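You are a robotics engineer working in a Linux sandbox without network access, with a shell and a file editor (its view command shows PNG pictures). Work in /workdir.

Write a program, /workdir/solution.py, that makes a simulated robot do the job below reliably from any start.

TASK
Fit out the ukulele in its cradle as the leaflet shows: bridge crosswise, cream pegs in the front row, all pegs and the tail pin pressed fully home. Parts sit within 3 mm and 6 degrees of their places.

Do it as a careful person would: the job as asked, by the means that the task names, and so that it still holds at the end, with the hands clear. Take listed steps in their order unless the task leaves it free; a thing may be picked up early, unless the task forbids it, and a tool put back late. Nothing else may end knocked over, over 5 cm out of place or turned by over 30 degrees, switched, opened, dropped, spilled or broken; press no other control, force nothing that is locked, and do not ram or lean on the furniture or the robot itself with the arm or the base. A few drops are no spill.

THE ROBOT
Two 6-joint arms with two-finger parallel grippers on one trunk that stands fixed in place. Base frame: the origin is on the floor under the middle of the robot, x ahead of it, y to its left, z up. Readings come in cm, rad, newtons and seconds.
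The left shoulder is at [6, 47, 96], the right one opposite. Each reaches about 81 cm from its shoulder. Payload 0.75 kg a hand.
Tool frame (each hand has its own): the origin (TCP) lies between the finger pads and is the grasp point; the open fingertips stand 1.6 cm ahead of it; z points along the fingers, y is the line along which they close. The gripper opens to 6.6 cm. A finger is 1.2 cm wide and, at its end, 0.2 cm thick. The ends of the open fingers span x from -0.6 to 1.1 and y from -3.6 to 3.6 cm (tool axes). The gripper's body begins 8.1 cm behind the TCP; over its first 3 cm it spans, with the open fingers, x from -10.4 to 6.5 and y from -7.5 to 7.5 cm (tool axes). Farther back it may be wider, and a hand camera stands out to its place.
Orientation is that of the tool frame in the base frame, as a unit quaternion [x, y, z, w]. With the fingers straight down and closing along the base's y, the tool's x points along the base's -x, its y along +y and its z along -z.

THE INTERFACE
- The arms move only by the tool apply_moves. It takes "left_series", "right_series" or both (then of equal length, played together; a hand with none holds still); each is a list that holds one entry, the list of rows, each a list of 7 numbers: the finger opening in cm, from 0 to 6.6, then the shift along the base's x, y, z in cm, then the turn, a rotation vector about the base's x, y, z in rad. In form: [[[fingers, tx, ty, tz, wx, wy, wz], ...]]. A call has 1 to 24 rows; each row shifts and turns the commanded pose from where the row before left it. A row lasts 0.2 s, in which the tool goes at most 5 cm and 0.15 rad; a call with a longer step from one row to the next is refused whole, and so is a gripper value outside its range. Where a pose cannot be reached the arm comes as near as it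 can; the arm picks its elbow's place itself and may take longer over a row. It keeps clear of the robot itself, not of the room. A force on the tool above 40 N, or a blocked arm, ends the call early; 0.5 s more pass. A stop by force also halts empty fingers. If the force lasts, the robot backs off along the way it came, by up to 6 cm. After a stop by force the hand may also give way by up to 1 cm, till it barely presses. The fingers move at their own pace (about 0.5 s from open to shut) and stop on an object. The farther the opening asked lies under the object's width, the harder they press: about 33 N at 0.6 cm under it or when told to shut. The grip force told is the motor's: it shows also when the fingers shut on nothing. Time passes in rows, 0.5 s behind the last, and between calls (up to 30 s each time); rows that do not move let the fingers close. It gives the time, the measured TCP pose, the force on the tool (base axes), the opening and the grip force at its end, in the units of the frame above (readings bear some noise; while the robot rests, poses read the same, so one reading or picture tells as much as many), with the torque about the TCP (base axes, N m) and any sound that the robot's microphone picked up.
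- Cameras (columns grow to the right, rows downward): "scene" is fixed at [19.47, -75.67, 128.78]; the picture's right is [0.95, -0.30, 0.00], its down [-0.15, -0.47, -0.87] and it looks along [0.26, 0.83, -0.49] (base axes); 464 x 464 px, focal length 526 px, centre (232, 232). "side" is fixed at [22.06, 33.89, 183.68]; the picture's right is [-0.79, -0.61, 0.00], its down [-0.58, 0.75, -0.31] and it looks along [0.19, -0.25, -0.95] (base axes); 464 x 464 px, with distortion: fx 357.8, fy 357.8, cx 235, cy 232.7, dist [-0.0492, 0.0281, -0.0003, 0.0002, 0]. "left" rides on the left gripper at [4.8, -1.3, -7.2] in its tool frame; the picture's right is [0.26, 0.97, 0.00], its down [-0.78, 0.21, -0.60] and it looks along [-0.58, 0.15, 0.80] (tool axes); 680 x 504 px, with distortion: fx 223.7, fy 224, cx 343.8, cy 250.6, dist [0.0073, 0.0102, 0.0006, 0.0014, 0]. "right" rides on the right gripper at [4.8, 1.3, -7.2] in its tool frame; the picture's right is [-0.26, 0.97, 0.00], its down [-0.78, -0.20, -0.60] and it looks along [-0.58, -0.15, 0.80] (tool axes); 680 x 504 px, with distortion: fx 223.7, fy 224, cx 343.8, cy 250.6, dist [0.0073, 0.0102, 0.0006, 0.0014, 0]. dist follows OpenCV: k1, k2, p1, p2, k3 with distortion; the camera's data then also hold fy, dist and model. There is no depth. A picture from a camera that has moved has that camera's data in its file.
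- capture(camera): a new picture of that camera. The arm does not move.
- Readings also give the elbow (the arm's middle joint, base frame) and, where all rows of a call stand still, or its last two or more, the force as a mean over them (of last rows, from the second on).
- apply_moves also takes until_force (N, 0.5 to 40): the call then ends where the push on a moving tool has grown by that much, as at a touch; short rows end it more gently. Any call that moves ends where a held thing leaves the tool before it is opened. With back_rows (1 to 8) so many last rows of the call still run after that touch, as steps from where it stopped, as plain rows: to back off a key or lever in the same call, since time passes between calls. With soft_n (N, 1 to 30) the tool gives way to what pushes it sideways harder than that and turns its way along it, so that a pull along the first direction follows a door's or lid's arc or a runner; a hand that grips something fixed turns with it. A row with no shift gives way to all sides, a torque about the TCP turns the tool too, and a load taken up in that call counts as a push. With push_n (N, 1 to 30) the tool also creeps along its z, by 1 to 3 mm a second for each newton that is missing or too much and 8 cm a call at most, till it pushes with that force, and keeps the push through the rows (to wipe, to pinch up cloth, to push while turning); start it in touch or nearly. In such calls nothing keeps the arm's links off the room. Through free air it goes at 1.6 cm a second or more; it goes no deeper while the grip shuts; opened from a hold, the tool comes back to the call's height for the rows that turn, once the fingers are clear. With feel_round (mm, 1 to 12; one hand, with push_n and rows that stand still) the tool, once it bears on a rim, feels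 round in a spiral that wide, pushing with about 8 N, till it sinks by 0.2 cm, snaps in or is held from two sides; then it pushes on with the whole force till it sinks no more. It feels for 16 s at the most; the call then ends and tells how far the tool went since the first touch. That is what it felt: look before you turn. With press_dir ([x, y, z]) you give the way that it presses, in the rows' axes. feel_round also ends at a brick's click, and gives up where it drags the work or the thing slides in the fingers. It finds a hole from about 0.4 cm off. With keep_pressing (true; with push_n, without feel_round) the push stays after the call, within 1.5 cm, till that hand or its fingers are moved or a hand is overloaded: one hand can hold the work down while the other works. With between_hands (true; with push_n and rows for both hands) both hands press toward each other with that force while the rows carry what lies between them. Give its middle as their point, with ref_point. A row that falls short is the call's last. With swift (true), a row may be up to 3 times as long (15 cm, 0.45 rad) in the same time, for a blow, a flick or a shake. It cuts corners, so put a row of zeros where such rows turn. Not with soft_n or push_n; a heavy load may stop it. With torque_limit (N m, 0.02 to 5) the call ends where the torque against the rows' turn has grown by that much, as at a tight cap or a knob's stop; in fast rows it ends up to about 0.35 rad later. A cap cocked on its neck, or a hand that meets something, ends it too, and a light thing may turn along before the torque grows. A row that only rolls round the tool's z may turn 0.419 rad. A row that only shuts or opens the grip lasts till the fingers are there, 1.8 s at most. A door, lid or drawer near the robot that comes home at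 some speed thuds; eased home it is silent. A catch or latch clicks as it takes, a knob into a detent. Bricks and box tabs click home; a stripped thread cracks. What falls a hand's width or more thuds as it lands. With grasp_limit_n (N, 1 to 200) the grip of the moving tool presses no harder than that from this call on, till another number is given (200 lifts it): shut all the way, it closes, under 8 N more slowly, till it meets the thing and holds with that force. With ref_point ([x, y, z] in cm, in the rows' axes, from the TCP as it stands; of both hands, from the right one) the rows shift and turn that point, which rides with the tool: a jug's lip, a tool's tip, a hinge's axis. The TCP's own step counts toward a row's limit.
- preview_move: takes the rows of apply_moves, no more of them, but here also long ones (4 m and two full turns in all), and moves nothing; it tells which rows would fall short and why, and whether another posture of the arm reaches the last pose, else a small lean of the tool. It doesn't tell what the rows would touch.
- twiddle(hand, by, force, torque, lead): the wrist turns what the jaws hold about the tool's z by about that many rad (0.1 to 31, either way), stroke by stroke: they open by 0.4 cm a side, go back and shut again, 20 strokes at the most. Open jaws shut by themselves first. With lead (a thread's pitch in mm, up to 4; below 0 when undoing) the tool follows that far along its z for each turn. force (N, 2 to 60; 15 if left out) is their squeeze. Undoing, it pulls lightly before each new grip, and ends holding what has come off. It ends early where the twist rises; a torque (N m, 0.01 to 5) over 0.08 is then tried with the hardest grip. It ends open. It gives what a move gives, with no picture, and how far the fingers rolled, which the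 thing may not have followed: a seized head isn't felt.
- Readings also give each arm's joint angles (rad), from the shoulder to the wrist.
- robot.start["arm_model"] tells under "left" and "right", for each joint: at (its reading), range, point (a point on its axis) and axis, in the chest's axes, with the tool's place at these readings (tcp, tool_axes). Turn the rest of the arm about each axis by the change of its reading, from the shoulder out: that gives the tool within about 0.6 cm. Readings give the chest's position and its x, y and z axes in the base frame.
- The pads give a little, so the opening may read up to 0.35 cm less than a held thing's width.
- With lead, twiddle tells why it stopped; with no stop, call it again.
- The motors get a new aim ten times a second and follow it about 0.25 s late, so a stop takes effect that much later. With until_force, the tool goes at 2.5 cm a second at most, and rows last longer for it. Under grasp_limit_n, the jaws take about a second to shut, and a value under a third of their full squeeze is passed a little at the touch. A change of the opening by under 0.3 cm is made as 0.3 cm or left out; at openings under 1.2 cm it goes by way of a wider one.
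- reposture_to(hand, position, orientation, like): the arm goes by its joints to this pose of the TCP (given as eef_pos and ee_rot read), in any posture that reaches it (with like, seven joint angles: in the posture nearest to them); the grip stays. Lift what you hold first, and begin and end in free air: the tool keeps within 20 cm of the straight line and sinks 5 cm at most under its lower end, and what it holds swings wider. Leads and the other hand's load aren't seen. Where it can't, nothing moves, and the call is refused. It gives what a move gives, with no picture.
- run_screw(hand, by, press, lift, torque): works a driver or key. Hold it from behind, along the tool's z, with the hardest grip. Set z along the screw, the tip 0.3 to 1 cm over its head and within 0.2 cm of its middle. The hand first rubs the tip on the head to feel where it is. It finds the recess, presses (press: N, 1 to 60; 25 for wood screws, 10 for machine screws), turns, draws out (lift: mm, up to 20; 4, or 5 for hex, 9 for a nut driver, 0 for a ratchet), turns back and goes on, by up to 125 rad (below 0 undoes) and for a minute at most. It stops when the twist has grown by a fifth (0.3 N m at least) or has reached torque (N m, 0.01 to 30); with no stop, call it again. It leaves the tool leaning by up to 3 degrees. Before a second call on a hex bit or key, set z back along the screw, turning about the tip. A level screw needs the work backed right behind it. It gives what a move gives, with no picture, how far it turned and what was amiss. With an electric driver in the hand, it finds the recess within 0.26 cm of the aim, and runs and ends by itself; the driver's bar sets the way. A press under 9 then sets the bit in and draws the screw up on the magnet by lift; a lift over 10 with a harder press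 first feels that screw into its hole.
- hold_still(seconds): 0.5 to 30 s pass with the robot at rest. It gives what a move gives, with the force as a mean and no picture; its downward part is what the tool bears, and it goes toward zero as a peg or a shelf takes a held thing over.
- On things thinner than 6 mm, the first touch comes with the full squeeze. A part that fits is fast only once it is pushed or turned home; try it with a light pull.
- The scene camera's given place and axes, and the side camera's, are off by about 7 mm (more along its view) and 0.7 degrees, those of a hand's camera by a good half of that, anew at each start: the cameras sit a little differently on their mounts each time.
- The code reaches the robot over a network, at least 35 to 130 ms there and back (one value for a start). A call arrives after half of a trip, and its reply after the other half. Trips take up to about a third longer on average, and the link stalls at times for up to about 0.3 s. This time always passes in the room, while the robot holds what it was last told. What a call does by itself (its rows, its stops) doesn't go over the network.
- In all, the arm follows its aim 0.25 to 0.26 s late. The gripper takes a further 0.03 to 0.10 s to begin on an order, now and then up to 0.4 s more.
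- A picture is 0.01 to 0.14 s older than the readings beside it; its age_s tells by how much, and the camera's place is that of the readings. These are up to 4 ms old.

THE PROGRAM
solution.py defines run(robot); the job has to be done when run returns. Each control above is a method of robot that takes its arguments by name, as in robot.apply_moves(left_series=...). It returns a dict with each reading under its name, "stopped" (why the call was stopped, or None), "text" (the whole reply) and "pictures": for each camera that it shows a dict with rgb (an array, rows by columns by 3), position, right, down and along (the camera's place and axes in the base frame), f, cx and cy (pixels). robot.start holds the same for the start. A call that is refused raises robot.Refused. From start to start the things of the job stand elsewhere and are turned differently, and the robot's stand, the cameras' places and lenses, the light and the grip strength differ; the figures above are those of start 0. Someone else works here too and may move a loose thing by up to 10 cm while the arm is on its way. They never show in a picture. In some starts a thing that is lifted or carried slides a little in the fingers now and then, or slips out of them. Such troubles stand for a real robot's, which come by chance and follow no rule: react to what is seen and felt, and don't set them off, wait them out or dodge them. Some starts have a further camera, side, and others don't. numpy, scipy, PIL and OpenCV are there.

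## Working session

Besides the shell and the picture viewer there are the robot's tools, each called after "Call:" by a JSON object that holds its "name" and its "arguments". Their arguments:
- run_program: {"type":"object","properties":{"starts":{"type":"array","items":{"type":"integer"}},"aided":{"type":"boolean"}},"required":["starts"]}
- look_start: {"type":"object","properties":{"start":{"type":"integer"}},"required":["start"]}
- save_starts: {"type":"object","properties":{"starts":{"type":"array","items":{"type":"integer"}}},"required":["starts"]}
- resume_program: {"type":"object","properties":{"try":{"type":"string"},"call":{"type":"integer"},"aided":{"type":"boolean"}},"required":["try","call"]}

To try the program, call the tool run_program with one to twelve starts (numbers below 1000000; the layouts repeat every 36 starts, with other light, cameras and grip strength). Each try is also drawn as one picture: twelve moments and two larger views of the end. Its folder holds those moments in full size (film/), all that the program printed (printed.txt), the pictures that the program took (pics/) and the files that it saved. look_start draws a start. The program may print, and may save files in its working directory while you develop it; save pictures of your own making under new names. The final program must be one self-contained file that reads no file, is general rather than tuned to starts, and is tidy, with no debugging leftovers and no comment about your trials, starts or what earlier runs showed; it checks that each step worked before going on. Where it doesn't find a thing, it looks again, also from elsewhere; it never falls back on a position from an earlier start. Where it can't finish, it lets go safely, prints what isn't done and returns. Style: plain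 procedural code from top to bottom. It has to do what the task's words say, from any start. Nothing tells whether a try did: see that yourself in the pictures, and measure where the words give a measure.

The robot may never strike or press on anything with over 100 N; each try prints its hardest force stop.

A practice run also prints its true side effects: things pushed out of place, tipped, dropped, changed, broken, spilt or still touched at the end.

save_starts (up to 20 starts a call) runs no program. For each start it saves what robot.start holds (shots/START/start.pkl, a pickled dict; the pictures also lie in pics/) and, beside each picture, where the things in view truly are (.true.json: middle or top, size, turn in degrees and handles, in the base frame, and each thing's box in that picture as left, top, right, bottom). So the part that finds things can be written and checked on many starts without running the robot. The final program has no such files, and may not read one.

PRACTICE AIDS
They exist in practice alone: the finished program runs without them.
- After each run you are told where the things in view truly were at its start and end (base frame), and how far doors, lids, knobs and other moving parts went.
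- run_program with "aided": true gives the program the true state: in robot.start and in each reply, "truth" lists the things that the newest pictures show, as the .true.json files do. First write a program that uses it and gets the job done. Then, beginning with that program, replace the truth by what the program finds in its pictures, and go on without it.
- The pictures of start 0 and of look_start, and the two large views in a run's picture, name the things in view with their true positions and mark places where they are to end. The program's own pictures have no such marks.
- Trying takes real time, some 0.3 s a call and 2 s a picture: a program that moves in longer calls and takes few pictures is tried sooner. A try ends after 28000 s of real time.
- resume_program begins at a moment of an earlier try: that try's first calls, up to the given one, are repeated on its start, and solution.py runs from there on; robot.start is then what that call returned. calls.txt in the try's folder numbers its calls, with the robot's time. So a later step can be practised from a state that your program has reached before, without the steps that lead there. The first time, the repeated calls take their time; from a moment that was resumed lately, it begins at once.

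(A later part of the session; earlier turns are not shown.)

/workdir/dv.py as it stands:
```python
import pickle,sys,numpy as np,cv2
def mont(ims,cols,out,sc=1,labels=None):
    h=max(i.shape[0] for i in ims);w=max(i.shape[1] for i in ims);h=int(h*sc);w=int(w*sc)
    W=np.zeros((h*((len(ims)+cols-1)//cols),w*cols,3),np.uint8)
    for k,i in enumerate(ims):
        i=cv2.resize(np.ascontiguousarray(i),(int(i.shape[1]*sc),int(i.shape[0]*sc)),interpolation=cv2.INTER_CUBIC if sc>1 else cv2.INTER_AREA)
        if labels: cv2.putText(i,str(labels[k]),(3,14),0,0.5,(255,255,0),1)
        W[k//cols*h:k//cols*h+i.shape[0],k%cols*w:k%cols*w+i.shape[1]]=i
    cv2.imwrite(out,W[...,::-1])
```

View /workdir/v/m.png

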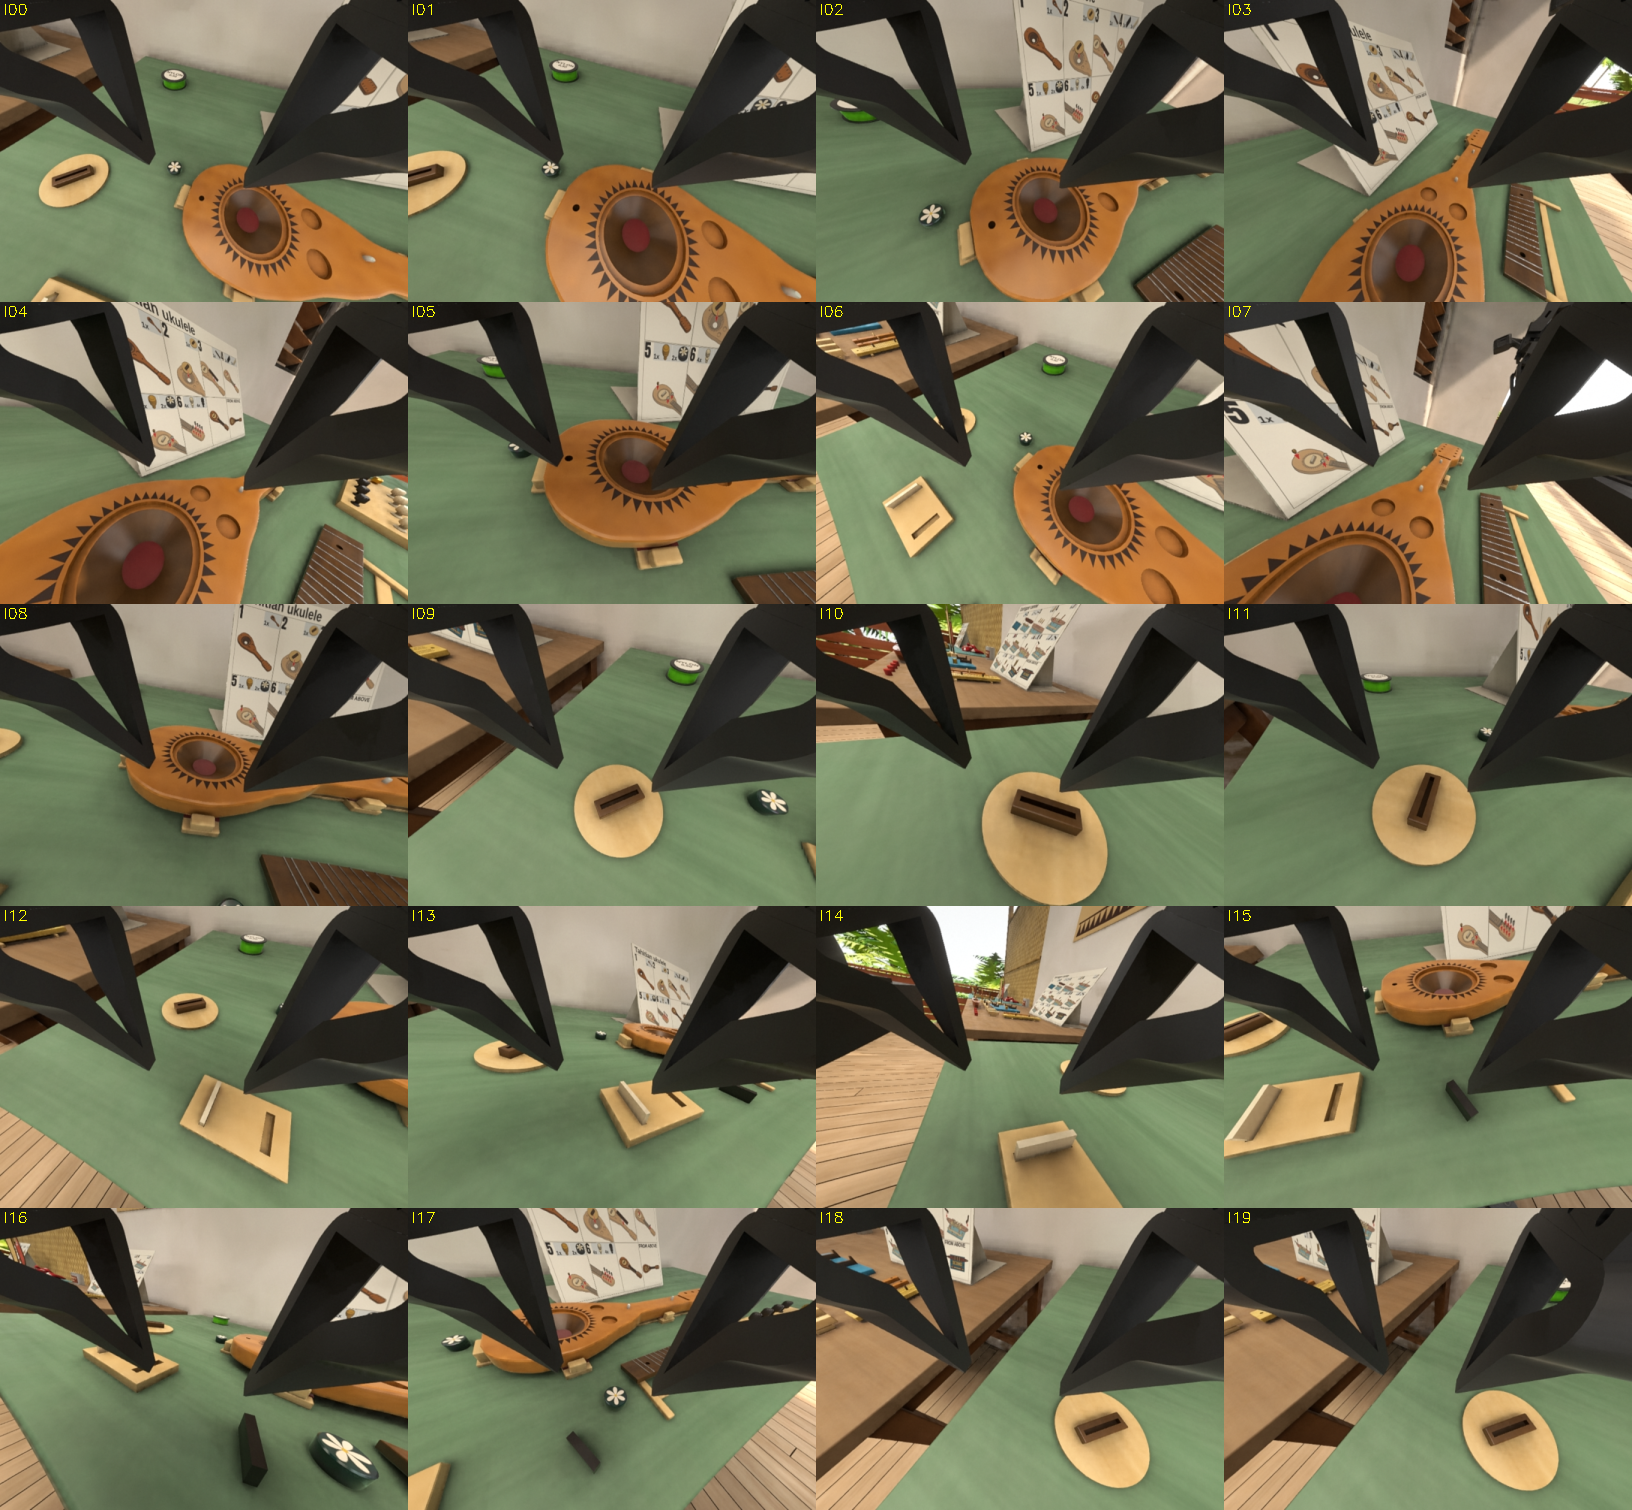

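View /workdir/v/m2.png

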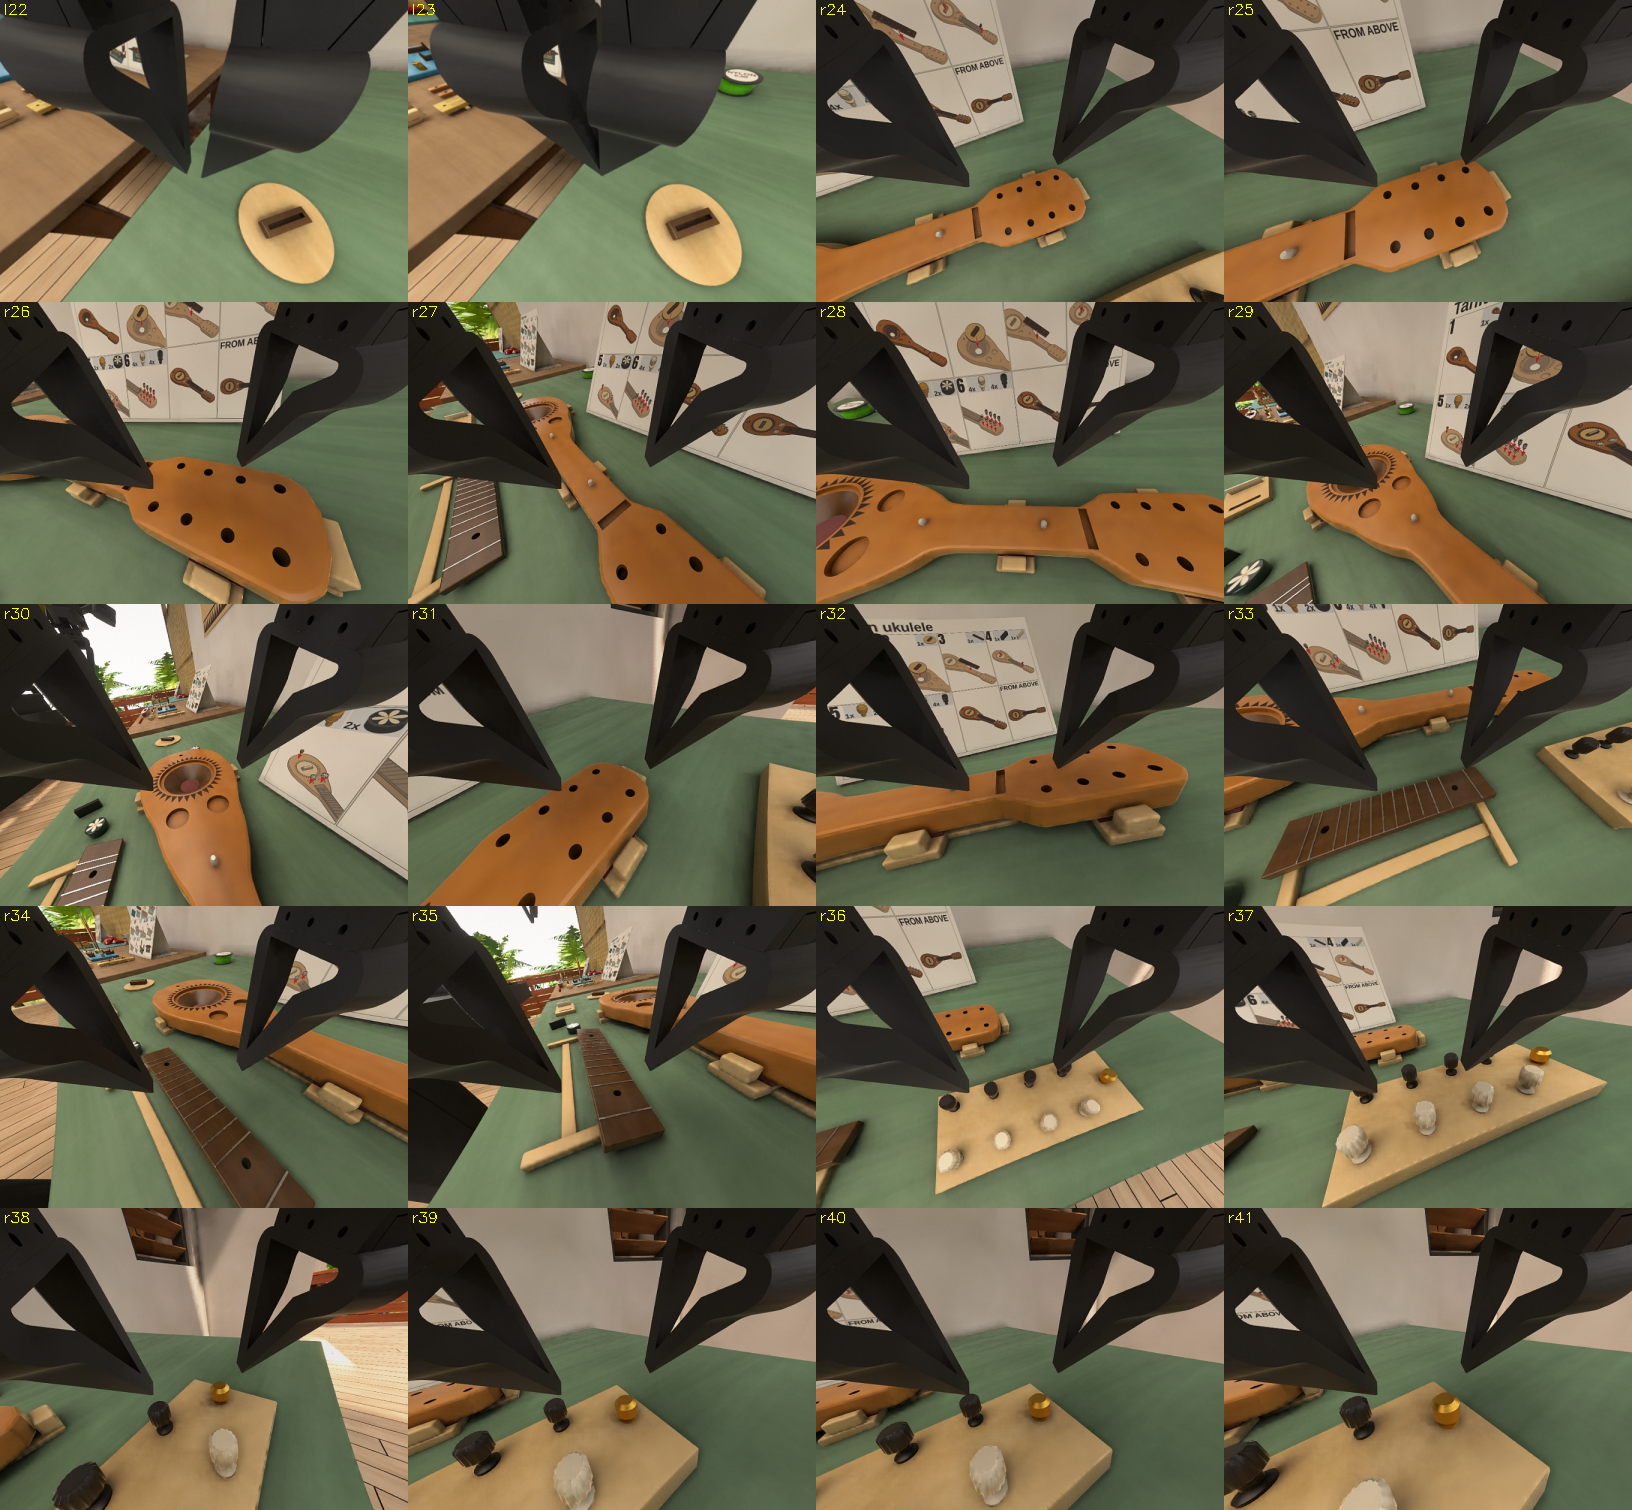

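```bash
cd /workdir; cat >> dv.py <<'E'
from scipy.spatial.transform import Rotation as Rot
def camof(p):
    return np.array([p['right'],p['down'],p['along']]).T.copy(), np.array(p['position'],float)
def proj(p,R,t,X):
    c=(X-t)@R; z=np.maximum(c[...,2],1e-3); x=c[...,0]/z; y=c[...,1]/z
    k1,k2,p1,p2,k3=p.get('dist',[0]*5); r2=np.minimum(x*x+y*y,9); f=1+k1*r2+k2*r2*r2
    return np.stack([p['f']*(x*f+2*p1*x*y+p2*(r2+2*x*x))+p['cx'], p.get('fy',p['f'])*(y*f+p1*(r2+2*y*y)+2*p2*x*y)+p['cy']],-1)
def ortho(p,R,t,xr,yr,z,s,off=0.0):
    # picture: right = -y, up = +x
    ys=np.arange(yr[1],yr[0],-1/s); xs=np.arange(xr[1],xr[0],-1/s)
    Y,X=np.meshgrid(ys,xs); P=np.stack([X,Y,0*X+z],-1); uv=proj(p,R,t,P).astype(np.float32)-off
    return cv2.remap(p['rgb'],uv[...,0],uv[...,1],cv2.INTER_CUBIC)
def grid(im,xr,yr,s,step=5):
    im=im.copy()
    for y in range(int(np.ceil(yr[0])),int(yr[1])+1):
        u=int(round((yr[1]-y)*s))
        if y%step==0: cv2.line(im,(u,0),(u,14),(255,255,255),1); cv2.putText(im,str(y),(u+2,24),0,0.4,(255,255,255),1)
        else: cv2.line(im,(u,0),(u,6),(255,255,255),1)
    for x in range(int(np.ceil(xr[0])),int(xr[1])+1):
        v=int(round((xr[1]-x)*s))
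        if x%step==0: cv2.line(im,(0,v),(14,v),(255,255,255),1); cv2.putText(im,str(x),(16,v+4),0,0.4,(255,255,255),1)
        else: cv2.line(im,(0,v),(6,v),(255,255,255),1)
    return im
E
python3 - <<'E'
import sys; sys.path.insert(0,'/workdir')
from dv import *
d=pickle.load(open('/workdir/runs/006_start15/data.pkl','rb'))['pics']
ims=[]
for k in ['l00','l01','r28','r24']:
    p=d[k]['pic'];R,t=camof(p)
    ims.append(grid(ortho(p,R,t-[51,-15.7,0],(-10,10),(-32,32),78.0,20),(-10,10),(-32,32),20))
mont(ims,1,'/workdir/v/m.png',1)
E
```

```text
(no output)
```

View /workdir/v/m.png

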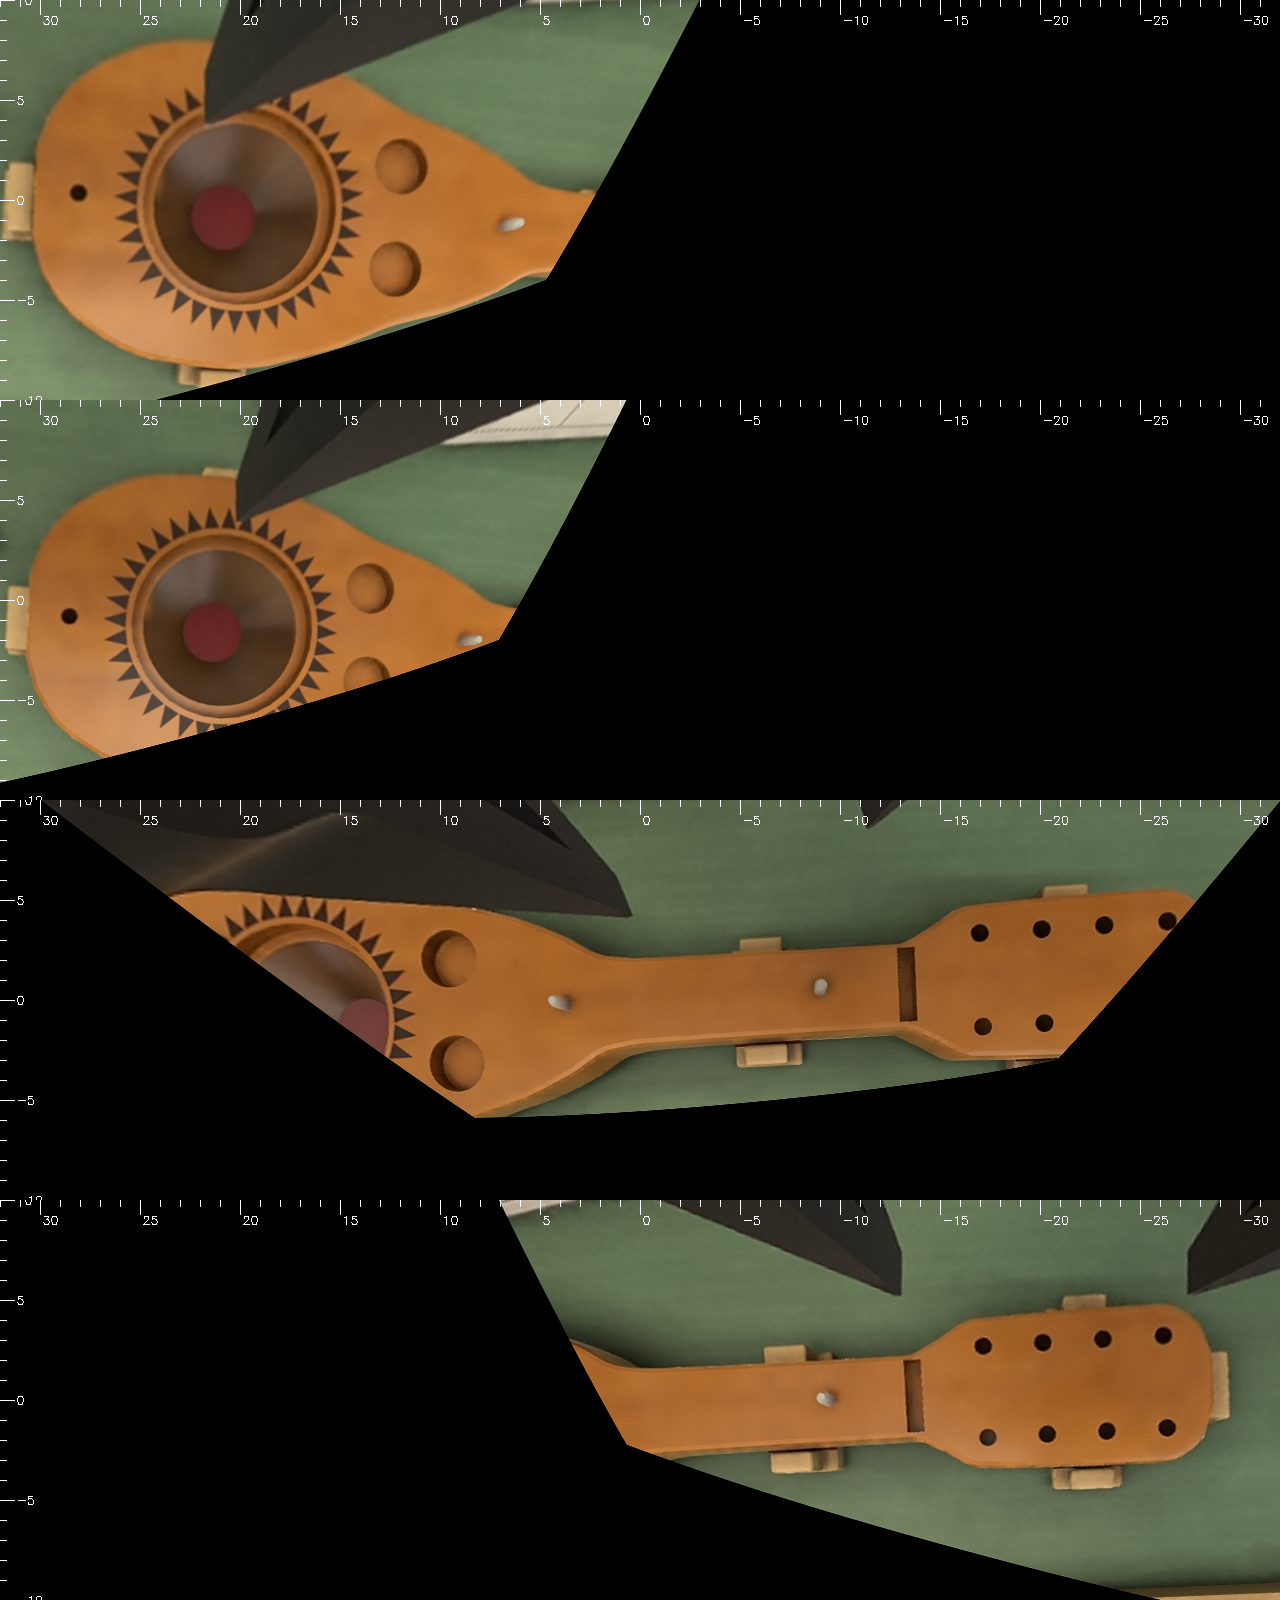

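```bash
cd /workdir; python3 - <<'E'
import sys; sys.path.insert(0,'/workdir')
from dv import *
d=pickle.load(open('/workdir/runs/006_start15/data.pkl','rb'))['pics']
d0={k:pickle.load(open(f'/workdir/runs/004_start0/{k}.pkl','rb')) for k in ['a5','b3']}
def crop(im,cx,cy,r): 
    im=im[::-1,::-1]; im=np.pad(im,((r,r),(r,r),(0,0))); return cv2.resize(im[cy:cy+2*r,cx:cx+2*r],(400,400),interpolation=cv2.INTER_CUBIC)
g=lambda k:d[k]['pic']['rgb']
br=lambda im:(255*(im/255.)**0.6).astype(np.uint8)
ims=[br(crop(g('r41'),215,350,50)),crop(g('r41'),370,338,35),crop(g('r37'),215,395,50),br(crop(g('r39'),115,410,55)),
crop(g('l14'),380,395,70),br(crop(g('l16'),420,400,75)),br(crop(g('l16'),570,420,75)),br(crop(g('l10'),385,345,75)),
crop(g('r25'),110,420,35),br(crop(g('r27'),345,355,45)),crop(g('r26'),455,425,35),br(crop(g('r35'),360,340,80)),
crop(d0['a5']['pictures']['left']['rgb'],350,45,35),crop(d0['a5']['pictures']['left']['rgb'],500,70,70),br(crop(g('l18'),255,250,40)),br(crop(g('l18'),425,290,40))]
mont(ims,4,'/workdir/v/m.png',1)
E
```

```text
(no output)
```

View /workdir/v/m.png

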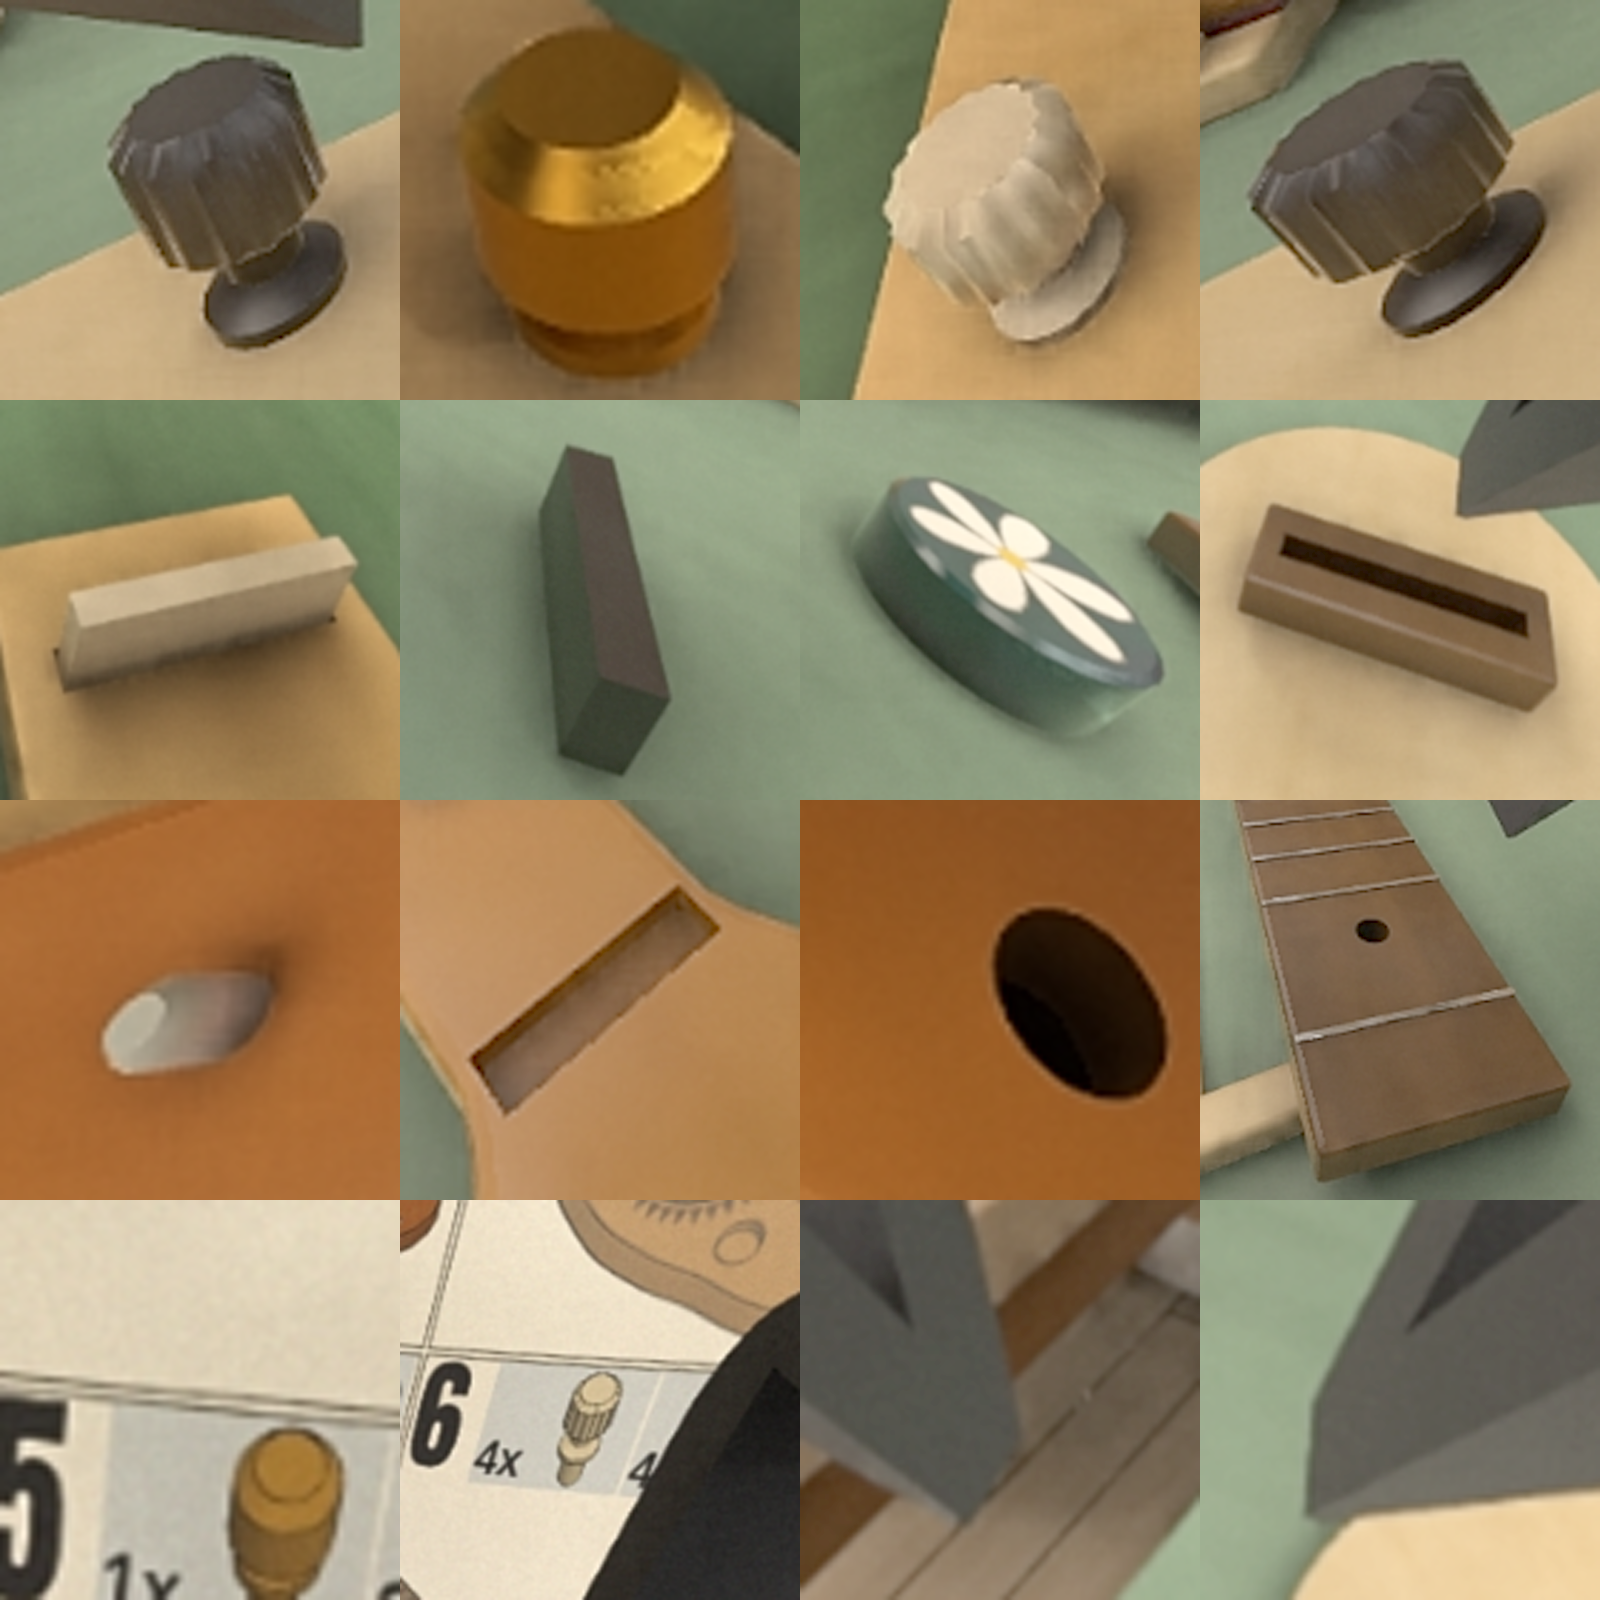

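```bash
cd /workdir; mkdir -p src; cat > src/00_head.py <<'E'
"""Fits out the Tahitian ukulele in its cradle, in the order of the leaflet."""
import cv2
import numpy as np
from scipy.spatial import ConvexHull
from scipy.spatial.transform import Rotation

E
cat > src/10_geom.py <<'E'
# ---------------------------------------------------------------- poses (4 x 4 matrices, cm)

UP = np.array([0.0, 0.0, 1.0])
DEG = np.pi / 180


def unit(v):
    v = np.asarray(v, float)
    return v / np.maximum(np.linalg.norm(v, axis=-1, keepdims=True), 1e-12)


def pose(place=(0, 0, 0), axes=np.eye(3)):
    T = np.eye(4)
    T[:3, :3], T[:3, 3] = axes, place
    return T


def turn(rotvec):
    return Rotation.from_rotvec(rotvec).as_matrix()


def spin(axis, degrees):
    return pose(axes=turn(np.eye(3)["xyz".index(axis)] * degrees * DEG))


def inv(T):
    return pose(-T[:3, :3].T @ T[:3, 3], T[:3, :3].T)


def carry(T, points):
    return np.asarray(points, float) @ T[:3, :3].T + T[:3, 3]


def shifted(T, shift):
    return pose(T[:3, 3] + shift, T[:3, :3])


def twisted(T, twist):
    """T shifted by twist[:3] and turned by twist[3:] about its own origin, in the outer axes."""
    return pose(T[:3, 3] + twist[:3], turn(twist[3:]) @ T[:3, :3])


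def twist_to(A, B):
    return np.r_[B[:3, 3] - A[:3, 3], Rotation.from_matrix(B[:3, :3] @ A[:3, :3].T).as_rotvec()]


def skew(v):
    v = np.asarray(v, float)
    o = np.zeros(v.shape[:-1])
    rows = [[o, -v[..., 2], v[..., 1]], [v[..., 2], o, -v[..., 0]], [-v[..., 1], v[..., 0], o]]
    return np.stack([np.stack(r, -1) for r in rows], -2)


def spread(shift, degrees, axes=np.eye(3)):
    """Covariance of a twist from its deviations along and about the given axes."""
    A = np.kron(np.eye(2), axes)
    return A @ np.diag(np.r_[np.ones(3) * shift, np.ones(3) * degrees * DEG] ** 2) @ A.T


def lever(cov, arm):
    """The covariance of a twist, taken about a point that lies `arm` from its pivot."""
    A = np.eye(6)
    A[:3, 3:] = -skew(arm)
    return A @ cov @ A.T


def heading(T):
    return np.arctan2(T[1, 0], T[0, 0]) / DEG


def lean(T):
    return np.arccos(np.clip(T[2, 2], -1, 1)) / DEG


E
cat > eng0.py <<'E'
import sys; sys.path.insert(0,'/workdir')
exec(open('/workdir/src/00_head.py').read()); exec(open('/workdir/src/10_geom.py').read())
from dv import *
def table_ref(rgb):
    L=np.log(rgb[::4,::4].astype(np.float32)+6)
    g=L[...,1]-0.5*(L[...,0]+L[...,2])
    m=(g>0.15)&(L[...,1]>L[...,0]+0.05)&(rgb[::4,::4,1]>40)
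    return np.median(L[m],0),m.mean()
E
python3 - <<'E'
exec(open('/workdir/eng0.py').read())
import matplotlib
E
python3 - <<'E'
exec(open('/workdir/eng0.py').read())
np.set_printoptions(precision=2,suppress=True,linewidth=160)
out=[]
for s in range(40):
    st=pickle.load(open(f'shots/{s}/start.pkl','rb'))
    for c in ('left','right'):
        rgb=st['pictures'][c]['rgb']; ref,fr=table_ref(rgb)
        L=np.log(rgb.astype(np.float32)+6)-ref
        a=L[...,0]-L[...,1]; b=L[...,2]-L[...,1]; g=L[...,1]
        o=(a>0.55)&(b<-0.25)&(g>-0.5)
        hp=cv2.GaussianBlur(rgb[...,1].astype(np.float32),(0,0),1.5)-rgb[...,1]
        t=(abs(a)<.06)&(abs(b)<.06)&(abs(g)<.3)
        out.append(np.r_[np.exp(ref)-6,ref[0]-ref[1],ref[2]-ref[1],fr,np.median(a[o]),np.median(b[o]),np.median(g[o]),np.median(abs(hp[t]))*1.48])
out=np.array(out);print(np.percentile(out,[0,10,50,90,100],axis=0))
d=pickle.load(open('/workdir/runs/006_start15/data.pkl','rb'))['pics']
def c(k,u,v):
    rgb=d[k]['pic']['rgb'];ref,_=table_ref(rgb);p=rgb[::-1,::-1][v-1:v+2,u-1:u+2].reshape(-1,3).mean(0);L=np.log(p+6)-ref;return np.array([L[0]-L[1],L[2]-L[1],L[1]]),p.round()
for n,a in dict(peg=('r41',215,345),pin=('r41',370,345),pintop=('r41',370,318),pinhi=('r41',380,330),cream=('r37',205,390),cream2=('r37',222,405),rack=('r37',300,400),sad=('l14',380,385),sad2=('l14',380,402),nut=('l16',425,400),nut2=('l16',412,420),med=('l16',550,440),bridge=('l10',385,358),brtop=('l10',335,318),disc=('l10',380,430),fret=('r35',370,375),fret2=('r27',120,420),hole=('r26',455,425),uke=('r26',400,400),uke2=('l01',300,450),wall=('r32',200,365),fing=('l18',200,200),fing2=('l18',600,280),fing3=('l22',560,180),slot=('r27',345,355),dow=('r25',98,423)).items(): print(n,*c(*a))
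E
```

```text
[[ 75.    95.    67.    -0.25  -0.37   0.11   0.59  -0.51  -0.23   0.84]
 [ 84.9  102.    78.    -0.22  -0.31   0.16   0.6   -0.48  -0.17   0.97]
 [ 99.   119.5   90.    -0.17  -0.26   0.23   0.61  -0.46  -0.12   1.38]
 [116.1  136.3  104.2   -0.12  -0.21   0.29   0.63  -0.43  -0.08   2.2 ]
 [138.   174.   141.    -0.08  -0.16   0.33   0.64  -0.42  -0.05   2.79]]
peg [ 0.35 -0.03 -1.26] [33. 25. 17.]
pin [ 0.65 -1.47 -0.3 ] [128.  75.   8.]
pintop [ 0.52 -0.82 -0.34] [107.  72.  20.]
pinhi [ 0.39 -0.65  0.51] [227. 176.  67.]
cream [0.28 0.08 0.47] [214. 188. 152.]
cream2 [0.28 0.03 0.2 ] [161. 141. 108.]
rack [ 0.38 -0.15  0.21] [182. 144.  91.]
sad [0.27 0.11 0.24] [200. 179. 144.]
sad2 [ 0.31  0.05 -0.16] [139. 119.  89.]
nut [ 0.3   0.12 -1.13] [41. 34. 28.]
nut2 [-0.01 -0.05 -1.15] [28. 33. 22.]
med [-0.06  0.03 -1.3 ] [22. 28. 20.]
bridge [ 0.5  -0.23 -0.89] [77. 53. 29.]
brtop [ 0.51 -0.19 -0.82] [84. 57. 33.]
disc [ 0.37 -0.15  0.09] [188. 151.  94.]
fret [ 0.51 -0.17 -0.68] [71. 46. 27.]
fret2 [ 0.38  0.1  -0.09] [122.  96.  77.]
hole [ 0.61 -0.29 -0.9 ] [70. 42. 21.]
uke [ 0.64 -0.61 -0.21] [150.  88.  33.]
uke2 [ 0.49 -0.08  0.12] [203. 145.  96.]
wall [ 0.62 -0.59 -0.33] [114.  68.  24.]
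fing [ 0.38 -0.   -0.59] [103.  81.  58.]
fing2 [ 0.16  0.17 -0.91] [57. 57. 49.]
fing3 [ 0.19  0.26 -0.84] [60. 58. 55.]
slot [ 0.59 -0.19 -0.64] [85. 53. 30.]
dow [0.19 0.16 0.45] [183. 175. 154.]Traceback (most recent call last):
  File "<stdin>", line 2, in <module>
ModuleNotFoundError: No module named 'matplotlib'
```

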